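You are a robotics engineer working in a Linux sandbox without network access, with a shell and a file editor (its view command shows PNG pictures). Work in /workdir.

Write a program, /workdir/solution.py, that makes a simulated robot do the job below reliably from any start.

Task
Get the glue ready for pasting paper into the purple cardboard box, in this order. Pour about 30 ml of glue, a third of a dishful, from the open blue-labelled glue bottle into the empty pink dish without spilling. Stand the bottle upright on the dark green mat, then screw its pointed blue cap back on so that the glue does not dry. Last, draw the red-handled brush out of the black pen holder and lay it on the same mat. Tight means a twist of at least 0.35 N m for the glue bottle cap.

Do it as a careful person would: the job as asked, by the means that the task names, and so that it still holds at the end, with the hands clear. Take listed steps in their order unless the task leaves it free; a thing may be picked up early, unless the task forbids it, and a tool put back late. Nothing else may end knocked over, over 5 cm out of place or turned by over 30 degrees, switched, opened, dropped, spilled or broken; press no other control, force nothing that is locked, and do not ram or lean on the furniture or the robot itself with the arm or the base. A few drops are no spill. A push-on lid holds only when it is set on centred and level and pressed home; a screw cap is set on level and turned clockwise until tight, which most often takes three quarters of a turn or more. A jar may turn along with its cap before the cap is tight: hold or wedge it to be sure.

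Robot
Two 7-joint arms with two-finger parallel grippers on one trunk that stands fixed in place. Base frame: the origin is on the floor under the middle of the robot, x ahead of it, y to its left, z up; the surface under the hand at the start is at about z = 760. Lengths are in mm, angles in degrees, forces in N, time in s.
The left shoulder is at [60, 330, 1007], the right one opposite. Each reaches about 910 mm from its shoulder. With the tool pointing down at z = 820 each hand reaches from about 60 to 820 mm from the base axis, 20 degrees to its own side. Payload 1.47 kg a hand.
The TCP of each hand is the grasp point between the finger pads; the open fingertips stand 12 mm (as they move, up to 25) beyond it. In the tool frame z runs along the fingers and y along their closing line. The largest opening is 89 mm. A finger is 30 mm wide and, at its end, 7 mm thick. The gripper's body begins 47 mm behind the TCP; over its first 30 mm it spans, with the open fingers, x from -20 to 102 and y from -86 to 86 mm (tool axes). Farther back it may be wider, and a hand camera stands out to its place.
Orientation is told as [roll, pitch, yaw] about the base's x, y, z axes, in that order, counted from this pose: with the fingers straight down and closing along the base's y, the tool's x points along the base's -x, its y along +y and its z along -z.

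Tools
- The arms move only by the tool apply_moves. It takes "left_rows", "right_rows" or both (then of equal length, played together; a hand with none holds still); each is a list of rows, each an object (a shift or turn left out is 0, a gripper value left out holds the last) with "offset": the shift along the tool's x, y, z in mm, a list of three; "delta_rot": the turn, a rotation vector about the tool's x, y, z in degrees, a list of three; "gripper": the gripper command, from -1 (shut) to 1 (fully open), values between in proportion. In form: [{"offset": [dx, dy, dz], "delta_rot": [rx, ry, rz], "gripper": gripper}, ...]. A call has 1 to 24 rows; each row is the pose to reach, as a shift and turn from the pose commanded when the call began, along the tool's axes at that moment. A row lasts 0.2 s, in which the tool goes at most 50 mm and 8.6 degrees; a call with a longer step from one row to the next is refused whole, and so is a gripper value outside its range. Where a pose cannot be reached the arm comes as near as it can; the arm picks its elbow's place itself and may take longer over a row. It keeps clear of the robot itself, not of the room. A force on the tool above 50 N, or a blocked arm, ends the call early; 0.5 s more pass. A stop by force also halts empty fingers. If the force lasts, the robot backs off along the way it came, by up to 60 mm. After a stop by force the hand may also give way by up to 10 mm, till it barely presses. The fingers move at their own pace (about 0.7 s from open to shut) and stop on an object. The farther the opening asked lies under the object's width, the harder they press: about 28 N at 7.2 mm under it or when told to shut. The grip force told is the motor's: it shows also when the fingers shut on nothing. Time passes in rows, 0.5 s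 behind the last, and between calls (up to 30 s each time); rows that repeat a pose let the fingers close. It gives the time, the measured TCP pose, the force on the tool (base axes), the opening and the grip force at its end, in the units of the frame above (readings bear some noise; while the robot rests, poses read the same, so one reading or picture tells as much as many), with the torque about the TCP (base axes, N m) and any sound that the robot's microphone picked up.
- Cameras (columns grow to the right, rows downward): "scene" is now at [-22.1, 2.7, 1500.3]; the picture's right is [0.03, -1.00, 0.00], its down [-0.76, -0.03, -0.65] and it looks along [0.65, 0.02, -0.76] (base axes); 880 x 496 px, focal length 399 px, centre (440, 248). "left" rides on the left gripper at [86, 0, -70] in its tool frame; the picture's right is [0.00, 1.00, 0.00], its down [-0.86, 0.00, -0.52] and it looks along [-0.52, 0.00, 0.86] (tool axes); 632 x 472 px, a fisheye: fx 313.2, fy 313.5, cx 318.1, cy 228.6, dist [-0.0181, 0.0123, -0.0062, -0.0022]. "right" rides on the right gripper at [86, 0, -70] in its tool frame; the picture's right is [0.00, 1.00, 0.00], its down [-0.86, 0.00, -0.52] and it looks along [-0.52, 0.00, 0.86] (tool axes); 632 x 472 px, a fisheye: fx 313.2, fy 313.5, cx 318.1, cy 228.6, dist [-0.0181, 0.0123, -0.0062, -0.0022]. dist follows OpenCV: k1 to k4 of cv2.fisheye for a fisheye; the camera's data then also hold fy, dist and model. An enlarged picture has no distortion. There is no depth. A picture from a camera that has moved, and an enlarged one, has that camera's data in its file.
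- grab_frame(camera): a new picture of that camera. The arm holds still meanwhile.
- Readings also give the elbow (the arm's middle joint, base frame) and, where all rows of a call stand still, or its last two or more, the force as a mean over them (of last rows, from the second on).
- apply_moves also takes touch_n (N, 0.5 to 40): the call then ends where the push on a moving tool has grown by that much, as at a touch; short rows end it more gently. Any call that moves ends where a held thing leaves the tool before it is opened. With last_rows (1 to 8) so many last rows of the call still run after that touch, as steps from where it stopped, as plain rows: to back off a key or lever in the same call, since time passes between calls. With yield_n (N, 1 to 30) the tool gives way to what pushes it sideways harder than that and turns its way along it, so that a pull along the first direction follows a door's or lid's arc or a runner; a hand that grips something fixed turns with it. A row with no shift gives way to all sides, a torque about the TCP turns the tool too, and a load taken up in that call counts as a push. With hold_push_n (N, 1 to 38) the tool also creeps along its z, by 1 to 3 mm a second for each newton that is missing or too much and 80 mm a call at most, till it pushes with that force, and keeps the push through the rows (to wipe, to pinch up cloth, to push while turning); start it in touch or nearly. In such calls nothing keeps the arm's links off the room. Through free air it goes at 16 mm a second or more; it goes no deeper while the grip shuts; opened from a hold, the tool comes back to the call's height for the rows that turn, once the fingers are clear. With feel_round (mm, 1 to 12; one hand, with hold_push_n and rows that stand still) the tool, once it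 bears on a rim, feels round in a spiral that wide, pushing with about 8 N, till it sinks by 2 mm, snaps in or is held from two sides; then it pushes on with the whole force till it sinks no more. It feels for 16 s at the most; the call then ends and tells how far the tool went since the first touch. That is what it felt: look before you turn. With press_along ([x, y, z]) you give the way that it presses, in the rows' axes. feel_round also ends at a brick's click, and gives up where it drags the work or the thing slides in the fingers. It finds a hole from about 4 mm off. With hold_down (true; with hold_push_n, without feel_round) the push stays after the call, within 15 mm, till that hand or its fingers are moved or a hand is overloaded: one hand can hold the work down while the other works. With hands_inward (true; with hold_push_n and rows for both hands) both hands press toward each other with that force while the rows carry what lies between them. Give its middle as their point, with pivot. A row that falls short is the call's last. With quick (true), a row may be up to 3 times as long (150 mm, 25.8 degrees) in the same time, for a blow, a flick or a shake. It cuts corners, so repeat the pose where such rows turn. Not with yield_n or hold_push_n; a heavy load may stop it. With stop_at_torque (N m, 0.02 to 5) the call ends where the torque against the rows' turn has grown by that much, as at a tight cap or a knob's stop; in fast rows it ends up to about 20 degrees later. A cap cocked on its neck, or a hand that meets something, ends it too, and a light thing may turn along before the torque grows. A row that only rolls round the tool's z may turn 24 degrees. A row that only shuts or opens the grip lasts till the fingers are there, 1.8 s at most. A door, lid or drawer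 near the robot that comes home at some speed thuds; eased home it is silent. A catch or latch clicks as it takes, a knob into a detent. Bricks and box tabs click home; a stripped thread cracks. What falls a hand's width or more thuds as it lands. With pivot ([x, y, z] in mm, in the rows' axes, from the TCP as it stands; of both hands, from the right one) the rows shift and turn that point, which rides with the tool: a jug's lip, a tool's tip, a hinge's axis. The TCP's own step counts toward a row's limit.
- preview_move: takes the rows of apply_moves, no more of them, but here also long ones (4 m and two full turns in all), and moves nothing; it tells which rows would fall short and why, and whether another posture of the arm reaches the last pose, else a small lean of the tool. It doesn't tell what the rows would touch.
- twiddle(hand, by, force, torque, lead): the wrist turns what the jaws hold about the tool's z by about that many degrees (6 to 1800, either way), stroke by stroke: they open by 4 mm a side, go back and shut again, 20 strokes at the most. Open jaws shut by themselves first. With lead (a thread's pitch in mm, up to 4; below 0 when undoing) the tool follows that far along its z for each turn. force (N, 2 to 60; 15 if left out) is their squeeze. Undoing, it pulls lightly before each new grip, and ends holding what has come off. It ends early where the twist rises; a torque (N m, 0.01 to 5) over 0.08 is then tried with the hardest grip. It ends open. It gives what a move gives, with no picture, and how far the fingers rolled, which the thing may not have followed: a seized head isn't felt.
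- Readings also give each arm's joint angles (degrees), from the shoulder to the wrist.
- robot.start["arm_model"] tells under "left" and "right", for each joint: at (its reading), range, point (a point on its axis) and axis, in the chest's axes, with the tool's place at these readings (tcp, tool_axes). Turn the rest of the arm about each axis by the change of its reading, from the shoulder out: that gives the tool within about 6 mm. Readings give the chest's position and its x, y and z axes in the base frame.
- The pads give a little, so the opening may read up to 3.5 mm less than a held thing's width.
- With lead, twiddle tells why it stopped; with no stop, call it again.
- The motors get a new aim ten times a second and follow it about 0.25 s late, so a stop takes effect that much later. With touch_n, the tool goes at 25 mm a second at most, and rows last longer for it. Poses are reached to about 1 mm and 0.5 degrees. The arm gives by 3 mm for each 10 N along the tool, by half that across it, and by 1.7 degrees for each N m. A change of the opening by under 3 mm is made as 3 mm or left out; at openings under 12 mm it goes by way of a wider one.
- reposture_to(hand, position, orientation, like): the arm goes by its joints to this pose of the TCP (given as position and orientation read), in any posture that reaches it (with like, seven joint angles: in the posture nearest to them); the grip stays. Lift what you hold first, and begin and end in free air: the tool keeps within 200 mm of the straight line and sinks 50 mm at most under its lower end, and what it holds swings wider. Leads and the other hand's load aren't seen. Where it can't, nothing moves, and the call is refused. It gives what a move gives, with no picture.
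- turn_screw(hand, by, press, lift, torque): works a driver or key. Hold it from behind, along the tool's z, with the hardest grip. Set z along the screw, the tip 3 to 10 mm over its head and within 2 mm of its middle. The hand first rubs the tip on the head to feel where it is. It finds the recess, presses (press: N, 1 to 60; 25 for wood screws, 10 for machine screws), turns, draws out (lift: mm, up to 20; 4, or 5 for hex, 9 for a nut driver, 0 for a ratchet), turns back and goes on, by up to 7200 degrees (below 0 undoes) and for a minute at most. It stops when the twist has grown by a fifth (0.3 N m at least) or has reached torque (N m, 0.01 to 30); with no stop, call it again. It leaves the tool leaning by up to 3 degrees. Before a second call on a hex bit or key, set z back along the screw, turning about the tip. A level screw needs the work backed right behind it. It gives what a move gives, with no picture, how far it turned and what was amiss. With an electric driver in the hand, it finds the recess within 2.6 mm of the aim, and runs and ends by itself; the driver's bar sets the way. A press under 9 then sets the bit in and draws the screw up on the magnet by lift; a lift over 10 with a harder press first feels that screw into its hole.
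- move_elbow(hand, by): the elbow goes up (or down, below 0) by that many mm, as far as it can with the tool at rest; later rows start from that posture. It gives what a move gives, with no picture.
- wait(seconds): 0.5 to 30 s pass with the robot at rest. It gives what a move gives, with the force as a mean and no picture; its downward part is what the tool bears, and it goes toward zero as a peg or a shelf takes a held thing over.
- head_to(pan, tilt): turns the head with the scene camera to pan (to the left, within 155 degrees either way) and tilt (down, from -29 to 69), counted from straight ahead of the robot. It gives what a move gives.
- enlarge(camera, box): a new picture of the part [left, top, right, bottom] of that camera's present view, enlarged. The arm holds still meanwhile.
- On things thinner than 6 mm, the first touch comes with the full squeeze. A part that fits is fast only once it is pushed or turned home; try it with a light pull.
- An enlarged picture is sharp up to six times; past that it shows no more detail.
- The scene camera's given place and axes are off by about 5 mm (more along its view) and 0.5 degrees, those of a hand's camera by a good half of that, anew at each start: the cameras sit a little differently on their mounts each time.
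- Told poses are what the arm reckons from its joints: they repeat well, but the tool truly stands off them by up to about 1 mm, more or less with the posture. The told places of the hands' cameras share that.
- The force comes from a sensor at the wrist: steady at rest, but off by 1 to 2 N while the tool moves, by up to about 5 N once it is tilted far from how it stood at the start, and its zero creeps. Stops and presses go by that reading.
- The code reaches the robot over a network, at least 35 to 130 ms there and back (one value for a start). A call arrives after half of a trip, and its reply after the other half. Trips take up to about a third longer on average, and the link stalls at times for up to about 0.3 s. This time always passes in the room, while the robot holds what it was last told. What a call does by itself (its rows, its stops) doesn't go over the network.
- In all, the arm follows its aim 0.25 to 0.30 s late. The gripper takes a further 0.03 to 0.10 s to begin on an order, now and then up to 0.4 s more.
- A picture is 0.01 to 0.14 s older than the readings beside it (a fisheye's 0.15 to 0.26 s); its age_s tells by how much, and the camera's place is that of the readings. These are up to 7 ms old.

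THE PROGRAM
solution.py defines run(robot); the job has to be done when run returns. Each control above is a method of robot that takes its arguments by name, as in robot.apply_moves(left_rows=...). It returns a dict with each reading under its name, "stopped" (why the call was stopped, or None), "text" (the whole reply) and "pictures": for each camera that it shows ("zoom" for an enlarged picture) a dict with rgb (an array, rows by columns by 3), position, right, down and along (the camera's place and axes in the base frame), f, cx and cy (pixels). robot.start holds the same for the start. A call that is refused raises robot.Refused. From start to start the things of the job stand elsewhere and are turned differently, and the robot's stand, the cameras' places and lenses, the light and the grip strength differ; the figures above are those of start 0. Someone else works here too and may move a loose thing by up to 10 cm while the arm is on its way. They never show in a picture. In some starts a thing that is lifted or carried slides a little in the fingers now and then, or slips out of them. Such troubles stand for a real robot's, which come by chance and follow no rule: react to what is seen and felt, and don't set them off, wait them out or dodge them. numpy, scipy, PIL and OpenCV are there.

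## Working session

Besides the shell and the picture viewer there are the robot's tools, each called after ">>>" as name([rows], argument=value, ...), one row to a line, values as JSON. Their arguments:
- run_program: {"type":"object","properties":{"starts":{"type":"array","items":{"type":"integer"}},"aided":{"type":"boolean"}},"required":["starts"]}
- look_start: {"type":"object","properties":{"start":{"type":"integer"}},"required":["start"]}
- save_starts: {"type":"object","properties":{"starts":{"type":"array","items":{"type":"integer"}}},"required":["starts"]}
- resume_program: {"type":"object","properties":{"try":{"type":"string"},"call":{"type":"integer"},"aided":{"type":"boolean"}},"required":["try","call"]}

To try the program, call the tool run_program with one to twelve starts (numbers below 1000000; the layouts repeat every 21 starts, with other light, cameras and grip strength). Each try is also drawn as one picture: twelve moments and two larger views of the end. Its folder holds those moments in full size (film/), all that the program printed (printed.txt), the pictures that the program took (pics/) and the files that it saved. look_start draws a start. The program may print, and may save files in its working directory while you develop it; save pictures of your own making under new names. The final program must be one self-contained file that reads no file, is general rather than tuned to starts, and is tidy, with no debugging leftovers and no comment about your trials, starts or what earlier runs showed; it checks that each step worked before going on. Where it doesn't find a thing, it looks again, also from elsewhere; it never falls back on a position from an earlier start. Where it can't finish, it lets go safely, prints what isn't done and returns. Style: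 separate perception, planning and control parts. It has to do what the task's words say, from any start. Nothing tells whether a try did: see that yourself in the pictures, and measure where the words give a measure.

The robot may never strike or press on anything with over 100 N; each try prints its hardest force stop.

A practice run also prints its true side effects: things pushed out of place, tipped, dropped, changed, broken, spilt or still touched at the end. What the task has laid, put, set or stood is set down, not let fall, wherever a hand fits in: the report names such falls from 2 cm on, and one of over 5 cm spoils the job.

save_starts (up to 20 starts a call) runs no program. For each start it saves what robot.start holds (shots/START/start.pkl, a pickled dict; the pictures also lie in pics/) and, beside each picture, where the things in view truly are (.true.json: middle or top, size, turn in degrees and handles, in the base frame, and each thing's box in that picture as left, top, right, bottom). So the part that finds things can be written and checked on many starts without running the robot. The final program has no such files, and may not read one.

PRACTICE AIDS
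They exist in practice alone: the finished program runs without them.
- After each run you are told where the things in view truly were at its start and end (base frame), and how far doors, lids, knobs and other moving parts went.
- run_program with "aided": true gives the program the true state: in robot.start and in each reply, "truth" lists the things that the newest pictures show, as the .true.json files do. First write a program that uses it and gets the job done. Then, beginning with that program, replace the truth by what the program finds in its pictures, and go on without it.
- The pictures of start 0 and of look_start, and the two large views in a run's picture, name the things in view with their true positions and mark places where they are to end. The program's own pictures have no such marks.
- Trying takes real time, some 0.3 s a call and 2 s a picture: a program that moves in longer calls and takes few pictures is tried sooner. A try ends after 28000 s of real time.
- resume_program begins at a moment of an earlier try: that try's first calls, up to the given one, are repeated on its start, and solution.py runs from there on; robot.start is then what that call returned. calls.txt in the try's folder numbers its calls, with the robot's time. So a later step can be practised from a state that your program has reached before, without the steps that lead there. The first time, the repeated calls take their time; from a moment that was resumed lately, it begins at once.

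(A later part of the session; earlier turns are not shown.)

```bash
cd /workdir && wc -l parts/*.py && cat parts/1_head.py && cat parts/3_planning.py
```

```text
  123 parts/1_head.py
  407 parts/2_perception.py
  594 parts/3_planning.py
  656 parts/4_control.py
 1780 total
"""Pour glue into the dish, stand and cap the bottle on the mat, and lay the brush beside it.

Lengths are in mm, angles in degrees, and poses are 4 x 4 matrices in the robot's base frame.
The file has four parts: geometry, perception, planning and control.
"""
import itertools
from collections import namedtuple
from contextlib import closing

import cv2
import numpy as np
from scipy.spatial.transform import Rotation

TABLE = 760.0
MAT_TOP = 765.0
MAT_DEPTH = 300.0
MAT_WIDTH = 440.0
BOTTLE_HEIGHT = 148.0
BOTTLE_RADIUS = 26.0
NECK_RADIUS = 11.0
CAP_HEIGHT = 42.0
CAP_RADIUS = 14.0
SKIRT_MIDDLE = 8.0      # of the cap's ribbed part, from its foot
DISH_HEIGHT = 35.0
DISH_RADIUS = 40.0
BRUSH_LENGTH = 198.0


class Trouble(Exception):
    """A step did not work out; the message says how."""


# ======================================================================== geometry

X, Y, Z = np.eye(3)
TOOL_DOWN = np.diag([-1.0, 1.0, -1.0, 1.0])


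def unit(vector):
    vector = np.asarray(vector, float)
    return vector / np.linalg.norm(vector, axis=-1, keepdims=True)


def shift(offset):
    pose = np.eye(4)
    pose[:3, 3] = offset
    return pose


def turn(axis, degrees):
    pose = np.eye(4)
    pose[:3, :3] = Rotation.from_rotvec(unit(axis) * degrees, degrees=True).as_matrix()
    return pose


def turn_about(point, axis, degrees):
    return shift(point) @ turn(axis, degrees) @ shift(-np.asarray(point))


def frame_along(origin, axis):
    """A pose at origin whose z is axis, reached from straight down by the shortest turn."""
    hinge = np.cross(-Z, axis)
    if np.linalg.norm(hinge) < 1e-9:
        hinge = X
    return shift(origin) @ turn(hinge, angle_between(-Z, axis)) @ turn(X, 180)


def place(pose, points):
    """Points given in a pose's own frame, told in the outer frame."""
    return np.asarray(points) @ pose[:3, :3].T + pose[:3, 3]


def angle_between(a, b):
    return float(np.degrees(np.arccos(np.clip(unit(a) @ unit(b), -1, 1))))


def azimuth(vector):
    return float(np.degrees(np.arctan2(vector[1], vector[0])))


def apart(a, b):
    """Distance of two points as seen from above."""
    return float(np.hypot(a[0] - b[0], a[1] - b[1]))


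def pose_from_reading(position, orientation):
    pose = shift(position)
    pose[:3, :3] = Rotation.from_euler('xyz', orientation, degrees=True).as_matrix()
    return pose @ TOOL_DOWN


def orientation_reading(pose):
    return Rotation.from_matrix((pose @ TOOL_DOWN)[:3, :3]).as_euler('xyz', degrees=True).tolist()


def turn_between(start, end):
    """The rotation vector, in the outer frame, that turns start into end."""
    change = end[..., :3, :3] @ np.swapaxes(start[..., :3, :3], -1, -2)
    return Rotation.from_matrix(change).as_rotvec(degrees=True)


def blend(start, end, part):
    """The pose (or poses) a part of the way from start to end, going straight and turning evenly."""
    pose = start + part * (end - start)
    spin = Rotation.from_rotvec(part * turn_between(start, end), degrees=True)
    pose[..., :3, :3] = spin.as_matrix() @ start[..., :3, :3]
    return pose


def steps_between(start, end, step, step_angle):
    length = np.linalg.norm(end[..., :3, 3] - start[..., :3, 3], axis=-1).max()
    angle = np.linalg.norm(turn_between(start, end), axis=-1).max()
    return max(1, int(np.ceil(max(length / step, angle / step_angle))))


def subdivide(start, corners, step, step_angle):
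    """The way from start through corners, in steps no longer than step and step_angle."""
    poses = []
    for corner in corners:
        count = steps_between(start, corner, step, step_angle)
        poses += [blend(start, corner, i / count) for i in range(1, count + 1)]
        start = corner
    return poses


# ======================================================================== planning

GRIP_HEIGHT = 72.0      # where the bottle is taken for pouring
STEADY_HEIGHT = 55.0    # where it is held while the cap goes on
CARRY_HEIGHT = 58.0     # of the bottle's foot above the table
WANTED = 30.0           # ml of glue
ENOUGH = 27.0
FLOOR_COVERED = 17.0
LOOK_TILT = 55.0        # too little for glue to run, and the hand's camera sees the dish
MOST_TILT = 104.0
POUR_ROLL = 50.0        # the hand's place round the bottle, from straight above it
CAP_LEAN = 15.0         # a leaning hand reaches farther
STROKE = 60.0           # of the cap between two grips
THREAD_PITCH = 3.0
BRUSH_GRIP = 40.0       # from the end of the handle
BRUSH_SLANT = 60.0      # of the fingers to the brush
BOTTLE_SPOT = np.array([49.0, 170.0, 0.0])    # on the mat, from its near right corner
BRUSH_SPOT = np.array([45.0, 44.0, 0.0])      # of the handle's end

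Block = namedtuple('Block', 'x y half_x half_y radius top')


def post(foot, radius, height):
    return Block(foot[0], foot[1], 0, 0, radius, foot[2] + height)


def slab(x_from, x_to, y_from, y_to, top):
    return Block((x_from + x_to) / 2, (y_from + y_to) / 2, (x_to - x_from) / 2, (y_to - y_from) / 2, 0, top)


class Scene:
    """What has been seen on the table, and the room that it takes."""

    def __init__(self):
        self.mat = None
        self.box_front = None
        self.bystanders = []
        self.feet = {}
        self.bottle_top = RING      # or CAP_ON
        self.cap = None             # its pose, while it is loose
        self.brush = None

    def note(self, shape, pose):
        self.feet[shape.name] = self.grounded(pose[:3, 3])
        if shape is CAP:
            self.cap = pose

    def cap_is_fallen(self):
        return self.cap is not None and self.cap[2, 2] < 0.5

    def bottle_in_place(self):
        return apart(self.feet[BOTTLE.name], place(self.mat, BOTTLE_SPOT)) < 30

    def brush_in_place(self):
        ends = (self.brush.end, self.brush.end + self.brush.length * self.brush.direction)
        return lies_flat(self.brush) and all(self.on_mat(end) for end in ends)

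    def on_mat(self, point):
        x, y, _ = place(np.linalg.inv(self.mat), point)
        return 0 < x < MAT_DEPTH and 0 < y < MAT_WIDTH

    def grounded(self, point):
        """The point brought to the height of what lies under it."""
        return np.append(point[:2], MAT_TOP if self.on_mat(point) else TABLE)

    def blocks(self, leave_out=()):
        x, y = self.mat[:2, 3]
        blocks = [slab(150, 3000, -3000, 3000, TABLE - 4),
                  Block(-70, 0, 0, 0, 100, 1700),                 # the robot's mast
                  Block(60, 330, 0, 0, 65, 1060), Block(60, -330, 0, 0, 65, 1060),   # and shoulders
                  slab(x + 340, 3000, -3000, 3000, 3000),         # the wall behind the mat
                  slab(x - 35, 3000, -3000, y - 35, TABLE + 45),  # craft things beside the mat,
                  slab(x - 40, 3000, -3000, y - 120, TABLE + 75),  # the taller the farther off
                  slab(x + 150, 3000, -3000, y - 10, TABLE + 112)]
        if self.box_front is not None:
            (front, right), (_, left) = self.box_front
            blocks.append(slab(front - 10, front + 190, right - 15, left + 15, TABLE + 285))
        blocks += [post(foot, 32, 118) for foot in self.bystanders]
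        if self.bottle_top is CAP_ON:
            leave_out = (*leave_out, CAP.name)
        sizes = {BOTTLE.name: (BOTTLE_RADIUS + 4, BOTTLE_HEIGHT + 32), CAP.name: (CAP_RADIUS, CAP_HEIGHT),
                 DISH.name: (DISH_RADIUS, DISH_HEIGHT)}
        return blocks + [post(foot, *sizes[name]) for name, foot in self.feet.items() if name not in leave_out]


def gripper_balls(opening):
    """Balls (x, y, z, radius in the tool's frame) that cover the gripper and its camera."""
    half = opening / 2
    sides = ((half + 4, 9, 12), (half + 7, -10, 15), (half + 17, -36, 17), (half / 2 + 36, -62, 20), (14, -105, 36))
    middle = [(0, 0, -70, 26), (0, 0, -145, 42), (0, 0, -185, 44), (0, 0, -235, 50),
              (-42, 0, -90, 24), (88, 0, -76, 24), (55, 0, -105, 14)]
    return np.array([(0, sign * y, z, radius) for sign in (1, -1) for y, z, radius in sides] + middle, float)


def load_balls(hold, heights, radii):
    """Balls along the axis of a thing whose pose in the tool's frame is hold."""
    return np.column_stack([place(hold, np.outer(heights, Z)), radii])


def bottle_balls(hold):
    return load_balls(hold, (24, 50, 80, 108, 138), (29, 28, 28, 22, 13))


def clearance(centres, radii, blocks, others):
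    """The least gap between each set of balls and the blocks or the other balls."""
    gap = np.full(len(centres), np.inf)
    for block in blocks:
        across = np.abs(centres[..., :2] - block[:2]) - block[2:4]
        side = np.linalg.norm(np.maximum(across, 0), axis=-1) + np.minimum(across.max(-1), 0) - block.radius
        above = centres[..., 2] - block.top
        outside = np.hypot(np.maximum(side, 0), np.maximum(above, 0)) + np.minimum(np.maximum(side, above), 0)
        gap = np.minimum(gap, (outside - radii).min(1))
    for *centre, radius in others:
        gap = np.minimum(gap, (np.linalg.norm(centres - centre, axis=-1) - radii).min(1) - radius)
    return gap


class Arm:
    """The kinematics of one arm, worked for many postures at once."""

    def __init__(self, model, chest):
        self.rest = np.array(model['at'], float)
        self.low, self.high = np.array(model['range'], float).T
        self.points = place(chest, model['point'])
        self.axes = unit(model['axis']) @ chest[:3, :3].T
        tool = shift(model['tcp'])
        tool[:3, :3] = np.array(model['tool_axes']).T
        self.tool = chest @ tool

    def forward(self, postures):
        """The tool's pose, and a point on and the direction of each joint's axis."""
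        frame = np.tile(np.eye(4), (len(postures), 1, 1))
        points, axes = np.zeros((2, len(postures), 7, 3))
        for i, (point, axis) in enumerate(zip(self.points, self.axes)):
            points[:, i] = frame[:, :3, :3] @ point + frame[:, :3, 3]
            axes[:, i] = frame[:, :3, :3] @ axis
            spin = Rotation.from_rotvec(np.outer(postures[:, i] - self.rest[i], axis), degrees=True)
            frame[:, :3, :3] = frame[:, :3, :3] @ spin.as_matrix()
            frame[:, :3, 3] = points[:, i] - frame[:, :3, :3] @ point
        return frame @ self.tool, points, axes

    def solve(self, postures, goals, rounds):
        """The nearest postures that reach the goals, what they miss by, and how nimble they are."""
        for done in range(rounds + 1):
            tool, points, axes = self.forward(postures)
            miss = np.hstack([(goals[..., :3, 3] - tool[:, :3, 3]) / 300, np.radians(turn_between(tool, goals))])
            jacobian = np.dstack([np.cross(axes, tool[:, None, :3, 3] - points) / 300, axes])
            square = np.swapaxes(jacobian, 1, 2) @ jacobian
            if done < rounds:
                change = np.degrees(jacobian @ np.linalg.solve(square + 1e-4 * np.eye(6), miss[..., None]))[..., 0]
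                change /= np.maximum(1, np.abs(change).max(1, keepdims=True) / 25)
                postures = np.clip(postures + change, self.low, self.high)
        return postures, 300 * np.linalg.norm(miss, axis=1), np.sqrt(np.abs(np.linalg.eigvalsh(square)[:, 0]))

    def balls(self, postures, tool_balls):
        """Centres and radii of balls that cover the arm from the elbow on, with those in the tool."""
        tool, points, axes = self.forward(postures)
        wrist, elbow = points[:, 5], points[:, 3]
        back = axes[:, 4] * np.sum((elbow - wrist) * axes[:, 4], axis=1, keepdims=True)
        links = [elbow, wrist + 40 * axes[:, 5], wrist - 40 * axes[:, 5]]
        links += [wrist + part * back for part in (0.22, 0.44, 0.66, 0.88)]
        hand = tool_balls[:, :3] @ np.swapaxes(tool[:, :3, :3], 1, 2) + tool[:, None, :3, 3]
        return np.hstack([np.stack(links, axis=1), hand]), np.append([72, 48, 48, 66, 62, 58, 58], tool_balls[:, 3])

    def body(self, posture, opening):
        """The balls of one posture, as an obstacle for the other arm."""
        centres, radii = self.balls(np.array([posture], float), gripper_balls(opening))
        return np.column_stack([centres[0], radii])


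Obstacles = namedtuple('Obstacles', 'blocks balls')
Plan = namedtuple('Plan', 'merit first last choices')


class Ways:
    """A bundle of alternative ways for one arm, which grows stage by stage and keeps its best.

    A way's room is the least of its margins to obstacles, joint limits and singular postures,
    each as a share of what is ample; its travel is the joints' turning in degrees.
    """

    KEPT = 120

    def __init__(self, arm, postures, poses):
        self.arm = arm
        self.first = self.postures = np.array(postures, float)
        self.poses = np.array(poses, float)
        self.room = np.ones(len(self.first))
        self.travel = np.zeros(len(self.first))
        self.choices = [()] * len(self.first)

    @classmethod
    def leaping(cls, arm, posture, options, goal, tool_balls, obstacles):
        """Ways that begin by moving the joints from a posture to any that reaches goal(option)."""
        spread = np.random.default_rng(0).uniform(-1, 1, (36, 7))
        seeds = (40, -15, -20, 115, 0, 30, 0) + spread * (70, 65, 70, 30, 90, 80, 130)
        goals = np.repeat([goal(option) for option in options], len(seeds), axis=0)
        postures, miss, _ = arm.solve(np.tile(seeds, (len(options), 1)), goals, 24)
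        ways = cls(arm, postures, goals)
        ways.choices = [(option,) for option in options for _ in seeds]
        ways._take(np.flatnonzero(miss < 1))
        for part in np.linspace(0.125, 1, 8):
            ways._check(posture + part * (ways.postures - posture), tool_balls, obstacles, limits=part == 1)
        ways.travel += 0.5 * np.abs(ways.postures - posture).sum(1)
        ways._take(np.flatnonzero(ways.room > 0))
        return ways

    def _take(self, index):
        for name in ('first', 'postures', 'poses', 'room', 'travel'):
            setattr(self, name, getattr(self, name)[index])
        self.choices = [self.choices[i] for i in index]

    def _check(self, postures, tool_balls, obstacles, limits=True):
        if len(postures) == 0:
            return
        gap = clearance(*self.arm.balls(postures, tool_balls), *obstacles)
        self.room = np.minimum(self.room, np.where(gap > 0, gap / 25 + 0.2, -1))
        if limits:
            margin = np.minimum(postures - self.arm.low, self.arm.high - postures).min(1)
            self.room = np.minimum(self.room, (margin - 5) / 20)

    def merits(self):
        return self.room - self.travel / 2500

    def branch(self, options):
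        """Go on from the best ways of each choice so far with each of the options."""
        counts, ranks = {}, np.zeros(len(self.choices))
        for i in np.argsort(-self.merits()):
            ranks[i] = counts[self.choices[i]] = counts.get(self.choices[i], 0) + 1
        self._take(np.repeat(np.argsort(0.15 * ranks - self.merits())[:self.KEPT], len(options)))
< truncated lines 362-421 >
...e_grip(foot, heading)
    return [raised(drawn_back(grip, 120), 170), drawn_back(grip, 95), grip]


NOMINAL_HOLD = np.linalg.inv(bottle_grip(np.zeros(3), 0))


def pouring(dish, style, tilt, hold, lip_height=None):
    """The tool's pose with the bottle's lip over the dish; style is the pour's heading and side."""
    heading, side = style
    if lip_height is None:
        drop = BOTTLE_HEIGHT * np.cos(np.radians(tilt)) + 15 * np.sin(np.radians(tilt))
        lip_height = max(DISH_HEIGHT + 37, drop + 42)
    bottle = (shift(dish + lip_height * Z) @ turn(Z, heading) @ shift(-3 * X) @ turn(Y, tilt)
              @ shift([-NECK_RADIUS, 0, -BOTTLE_HEIGHT]) @ turn(Z, side * POUR_ROLL))
    return bottle @ np.linalg.inv(hold)


def upright_over(dish, style, hold):
    return pouring(dish, style, 0, hold, BOTTLE_HEIGHT + CARRY_HEIGHT)


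def looking_over(dish, style, hold):
    return pouring(dish, style, LOOK_TILT, hold, 165)


def tipping(dish, style, tilt, hold):
    """The way from the look at the dish to a tilt."""
    return [pouring(dish, style, between, hold) for between in np.linspace(LOOK_TILT + 5, tilt, 5)]


def bottle_landing(spot, heading, hold):
    """Poses that bring the bottle before the spot, over it and onto it."""
    down = shift(spot) @ turn(Z, heading) @ np.linalg.inv(hold)
    over = raised(down, CARRY_HEIGHT - 5)
    return [drawn_back(over, 70), over, down]


def backing_off(grip):
    return [drawn_back(grip, 90), raised(drawn_back(grip, 120), 170)]


POUR_STYLES = list(itertools.product(range(-180, 180, 20), (1, -1)))
LANDING_HEADINGS = range(-60, 61, 15)


def add_pour(ways, scene, hold, others):
    """Extend ways that hold the bottle by pouring into the dish and coming upright again."""
    dish, held = scene.feet[DISH.name], np.vstack([gripper_balls(52), bottle_balls(hold)])

    def corners(*choices):
        style = choices[-1]
        ends = [upright_over(dish, style, hold), looking_over(dish, style, hold)]
        return ends + [pouring(dish, style, tilt, hold) for tilt in (65, 83, MOST_TILT)] + ends[::-1]

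    return ways.branch(POUR_STYLES).go(corners, held, Obstacles(scene.blocks([BOTTLE.name]), others))


def add_landing(ways, scene, hold, others):
    """Extend ways that hold the bottle by standing it on the mat and backing off."""
    spot, blocks = place(scene.mat, BOTTLE_SPOT), scene.blocks([BOTTLE.name])
    ways.branch(LANDING_HEADINGS).go(lambda *choices: bottle_landing(spot, choices[-1], hold)[:2],
                                     np.vstack([gripper_balls(52), bottle_balls(hold)]), Obstacles(blocks, others))
    return ways.go(lambda *choices: [down := bottle_landing(spot, choices[-1], hold)[2], *backing_off(down)],
                   gripper_balls(89), Obstacles(blocks, others))


def ways_to_bottle(arm, posture, scene, others):
    """Ways to look at the bottle, take it from the side and lift it."""
    foot, empty = scene.feet[BOTTLE.name], gripper_balls(89)
    around, without = Obstacles(scene.blocks(), others), Obstacles(scene.blocks([BOTTLE.name]), others)
    ways = Ways.leaping(arm, posture, range(-180, 180, 15), lambda heading: bottle_approach(foot, heading)[0],
                        empty, around)
    ways.go(lambda heading: bottle_approach(foot, heading)[1:], empty, without)
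    return ways.go(lambda heading: [raised(bottle_grip(foot, heading), CARRY_HEIGHT)], gripper_balls(52), without)


def plan_bottle(arm, posture, scene, to_pour, others):
    """A plan to take the bottle, pour from it if that is still to do, and stand it on the mat."""
    ways = ways_to_bottle(arm, posture, scene, others)
    if to_pour:
        add_pour(ways, scene, NOMINAL_HOLD, others)
    return add_landing(ways, scene, NOMINAL_HOLD, others).best()


Portion = namedtuple('Portion', 'tilt hold onto dry')    # onto so many ml, after so many that added nothing


def first_portion(weight, hold, poured):
    """A small first portion, for a bottle of this weight."""
    return Portion(float(np.clip(84 - 7 * (weight - 1.7), 72, 84.5)), hold, poured, 0)


def next_portion(last, hold, poured):
    """The portion after the last; the steps in tilt shrink as the dish fills, since thick glue lags.

    Once the dish's floor is covered, a portion may heap up there without showing from above,
    so the steps grow again only when several in a row have added nothing.
    A bottle that has swung in the pads meanwhile has a less certain tilt, so it begins lower.
    """
    dry = last.dry + 1 if poured < last.onto + 1.5 else 0
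    at_most = max(poured, last.onto + 6) if last.onto > FLOOR_COVERED else poured
    step = float(np.clip((WANTED - at_most) / 12, 0.3 if dry < 2 else 2, 2.5))
    swing = angle_between(last.hold[:3, 2], hold[:3, 2])
    return Portion(min(MOST_TILT, last.tilt - 0.6 * swing + step), hold, poured, dry)


def cap_grip(foot, heading):
    """The pose that takes the cap by its ribbed skirt."""
    return aim(foot + 12.6 * Z, heading, CAP_LEAN, 180) @ shift(-18 * Z)


NOMINAL_CAP_HOLD = np.linalg.inv(cap_grip(np.zeros(3), 0))


def over_mouth(bottle, heading, height, hold=NOMINAL_CAP_HOLD):
    """The pose that has the cap's foot at a height above the bottle's mouth."""
    return shift(bottle + (BOTTLE_HEIGHT + height) * Z) @ turn(Z, heading) @ np.linalg.inv(hold)


def neck_approach(bottle, heading, hold=NOMINAL_CAP_HOLD):
    """Poses that bring the cap over the bottle, to where the hand's camera sees the neck past it."""
    return [drawn_back(over_mouth(bottle, heading, 60, hold), distance) for distance in (55, 12)]


def carrying(grip, bottle):
    """Poses that lift the cap and keep it low until it has to rise before the bottle."""
    ahead = (bottle - grip[:3, 3]) * [1, 1, 0]
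    spare, lifted = np.linalg.norm(ahead) - 220, raised(grip, 55)
    return [lifted, shift(spare * unit(ahead)) @ lifted if spare > 0 else raised(grip, 210)]


def screwing(pose, axis, angle):
    """Poses that turn a cap clockwise about an upright axis and follow its thread down."""
    return [raised(turn_about(axis, Z, -part) @ pose, -part * THREAD_PITCH / 360)
            for part in np.linspace(0, angle, int(angle / 4) + 2)[1:]]


def add_screwing(ways, scene, others):
    """Extend ways that hold the cap by carrying it to the bottle and turning it there."""
    bottle, balls = scene.feet[BOTTLE.name], gripper_balls(38)
    facing = round(azimuth(bottle - ways.arm.points[0]))
    ways.branch([facing + (offset if facing < 0 else -offset) for offset in (10, 20)])
    ways.go(lambda *choices: neck_approach(bottle, choices[-1]), balls, Obstacles(scene.blocks([CAP.name]), others))
    turns = ((STROKE / 2, 10), (STROKE / 2, -12), (-STROKE / 2, -12), (0, -12), (0, 60))
    return ways.go(lambda *choices: [over_mouth(bottle, choices[-1] + angle, height) for angle, height in turns],
                   balls, Obstacles(scene.blocks([CAP.name, BOTTLE.name]), others))


def plan_cap(arm, posture, scene, others):
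    """A plan to look at the cap, take it from above and screw it on."""
    foot, balls = scene.feet[CAP.name], gripper_balls(60)
    around = Obstacles(scene.blocks([CAP.name]), others)

    def corners(heading):
        grip = cap_grip(foot, heading)
        return [raised(grip, 55), raised(grip, 12), *carrying(grip, scene.feet[BOTTLE.name])]

    ways = Ways.leaping(arm, posture, range(-180, 180, 15), lambda heading: raised(cap_grip(foot, heading), 200),
                        balls, around)
    return add_screwing(ways.go(corners, balls, around), scene, others).best()


def plan_tightening(arm, posture, scene, others):
    """A plan to screw down a cap that is on the bottle already."""
    ways = Ways.leaping(arm, posture, [0], lambda heading: neck_approach(scene.feet[BOTTLE.name], heading)[0],
                        gripper_balls(60), Obstacles(scene.blocks([CAP.name]), others))
    return add_screwing(ways, scene, others).best()


# Ways to take a stray cap: the tool's heading from the nozzle's side, its lean and roll, and by how
# much it then turns the cap up. Those without a turn only fetch the cap to where there is more room.
Pickup = namedtuple('Pickup', 'heading lean roll righting')
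FALLEN_PICKUPS = (Pickup(0, 32, 0, 90), Pickup(0, 56, 180, 90), Pickup(0, 0, 0, 0), Pickup(0, 0, 180, 0))
UPRIGHT_PICKUPS = tuple(Pickup(heading, CAP_LEAN, 180, 0) for heading in range(-180, 180, 20))


def stray_cap_grip(scene, pickup):
    """The pose that takes a stray cap by its skirt."""
    skirt, heading = place(scene.cap, SKIRT_MIDDLE * Z), azimuth(-scene.cap[:3, 2]) + pickup.heading
    grip = aim(skirt, heading, pickup.lean, pickup.roll) @ shift(-14 * Z)
    return on_fingertips(grip, scene.feet[CAP.name][2] + 2.5)


def fetching(scene, pickup, spot, spin):
    """Poses that lift the stray cap, turn it toward upright and bring it to a spot."""
    grip, skirt = stray_cap_grip(scene, pickup), place(scene.cap, SKIRT_MIDDLE * Z)

    def on_the_way(part, height):
        turned = turn(Z, part * spin) @ turn(np.cross(scene.cap[:3, 2], Z) + 1e-6 * X, part * pickup.righting)
        return on_fingertips(shift(skirt + part * (spot - skirt)) @ turned @ shift(-skirt) @ grip, spot[2] + height)

    return [raised(grip, 55), on_the_way(0.5, 60), on_the_way(1, 55), on_the_way(1, 12)]


def plan_fetching_cap(arm, posture, scene, spot, others):
    """A plan to take a cap that has fallen over or stands too close to something, and stand it on a spot."""
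    balls, around = gripper_balls(50), Obstacles(scene.blocks([CAP.name]), others)
    ways = Ways.leaping(arm, posture, FALLEN_PICKUPS if scene.cap_is_fallen() else UPRIGHT_PICKUPS,
                        lambda pickup: raised(stray_cap_grip(scene, pickup), 150), balls, around)
    ways.travel += [0 if pickup.righting else 2500 for pickup, in ways.choices]
    ways.go(lambda pickup: [raised(stray_cap_grip(scene, pickup), 5)], balls, around)
    ways.branch(range(-210, 211, 30))
    return ways.go(lambda pickup, spin: fetching(scene, pickup, spot, spin), balls, around).best()


def screwing_body(arm, posture, bottle, heading):
    """The balls that an arm over the bottle takes up in the course of a stroke."""
    goals = np.array([over_mouth(bottle, heading + angle, -13) for angle in (-STROKE / 2, 0, STROKE / 2)])
    postures, _, _ = arm.solve(np.tile(posture, (len(goals), 1)), goals, 10)
    return np.vstack([arm.body(posture, 38) for posture in postures])


def stepping_back(grip):
    """Poses that take the steadying hand out from under the other one."""
    near = drawn_back(grip @ shift(-40 * Z), 45)
    return [near, raised(drawn_back(near, 70), 90)]


def steadying(foot, heading):
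    """Poses that lead to a hold on the standing bottle which leaves its neck free."""
    grip = aim(foot + STEADY_HEIGHT * Z, heading, 55) @ shift(-10 * Z)
    return [*stepping_back(grip)[::-1], grip]


def plan_steadying(arm, posture, scene, others, others_later):
    """A plan to hold the bottle, clear of the other arm as it waits and as it later turns the cap."""
    foot, blocks = scene.feet[BOTTLE.name], scene.blocks([CAP.name, BOTTLE.name])
    ways = Ways.leaping(arm, posture, range(-70, 71, 10), lambda heading: steadying(foot, heading)[0],
                        gripper_balls(89), Obstacles(scene.blocks([CAP.name]), others))
    ways.go(lambda heading: steadying(foot, heading)[1:], gripper_balls(76), Obstacles(blocks, others))
    ways.go(lambda heading: steadying(foot, heading)[2:], gripper_balls(52), Obstacles(blocks, others_later))
    return ways.best()


def brush_pose(rod):
    """A pose at the end of the brush's handle, with z toward the bristles."""
    return frame_along(rod.end, rod.direction)


def brush_grip(rod, style):
    """The pose that takes the handle; style is the side from which it comes and the tool's roll."""
    side, roll = style
    grip = (brush_pose(rod) @ shift(BRUSH_GRIP * Z) @ turn(Z, side) @ turn(Y, BRUSH_SLANT) @ turn(Z, roll)
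            @ shift(-11 * Z))
    return on_fingertips(grip, MAT_TOP + 10) if lies_flat(rod) else grip


def brush_styles(rod, roll):
    """The grips that come from above: for a lying brush, only the one with its pads upright."""
    styles = sorted(((side, roll) for side in range(0, 360, 10)), key=lambda style: brush_grip(rod, style)[2, 2])
    return styles[:1] if lies_flat(rod) else [style for style in styles if brush_grip(rod, style)[2, 2] < -0.2]


def brush_approach(rod, style):
    grip = brush_grip(rod, style)
    return [raised(grip @ shift(-120 * Z), 60), grip @ shift(-70 * Z), grip]


def drawing_out(rod, grip):
    """Poses that ease the brush off the holder's rim and draw it out, or lift it where it lies."""
    if lies_flat(rod):
        return [raised(grip, 10), raised(grip, 150)]
    foot = rod.end + BRUSH_LENGTH * rod.direction
    easing = turn_about(foot, np.cross(Z, rod.direction) + 1e-6 * X, angle_between(-rod.direction, Z) / 3)
    out = -easing[:3, :3] @ rod.direction
    return [shift(length * out) @ easing @ grip for length in (12, 155)]


def brush_landing(spot, heading, hold):
    """Poses that bring the brush down with its end on the spot, its bristles a little lower."""
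    along = hold[:3, 2]
    across = unit(np.cross(along, Z))
    level = np.eye(4)
    level[:3, :3] = along, across, np.cross(along, across)
    down = turn(Z, heading) @ turn(Y, 4) @ level
    down = on_fingertips(shift(spot - place(down, hold[:3, 3])) @ down, spot[2])
    return [shift([-50, -40, 190]) @ down, raised(down, 70), raised(down, 18), down]


def add_laying(ways, scene, hold, others):
    """Extend ways that hold the brush by bringing it down to the mat."""
    spot, around = place(scene.mat, BRUSH_SPOT), Obstacles(scene.blocks(), others)
    held = np.vstack([gripper_balls(28), load_balls(hold, np.linspace(80, BRUSH_LENGTH - 8, 6), [10] * 6)])
    ways.branch(range(5, 36, 10)).go(lambda *choices: brush_landing(spot, choices[-1], hold)[:2], held, around)
    return ways.go(lambda *choices: brush_landing(spot, choices[-1], hold)[2:3], gripper_balls(28), around)


def add_brush(ways, scene, roll, others):
    """Extend ways that have chosen a style by taking the brush, drawing it out and laying it down."""
    rod = scene.brush
    ways.go(lambda style: brush_approach(rod, style) + drawing_out(rod, brush_grip(rod, style)),
            gripper_balls(40), Obstacles(scene.blocks(), others))
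    hold = np.linalg.inv(brush_grip(rod, brush_styles(rod, roll)[0])) @ brush_pose(rod)
    return add_laying(ways, scene, hold, others)


def plan_brush(arm, posture, scene, roll, others):
    """A plan to look at the brush from near by, take it by its handle and lay it on the mat."""
    rod = scene.brush
    ways = Ways.leaping(arm, posture, brush_styles(rod, roll), lambda style: brush_approach(rod, style)[0],
                        gripper_balls(40), Obstacles(scene.blocks(), others))
    return add_brush(ways, scene, roll, others).best()
```

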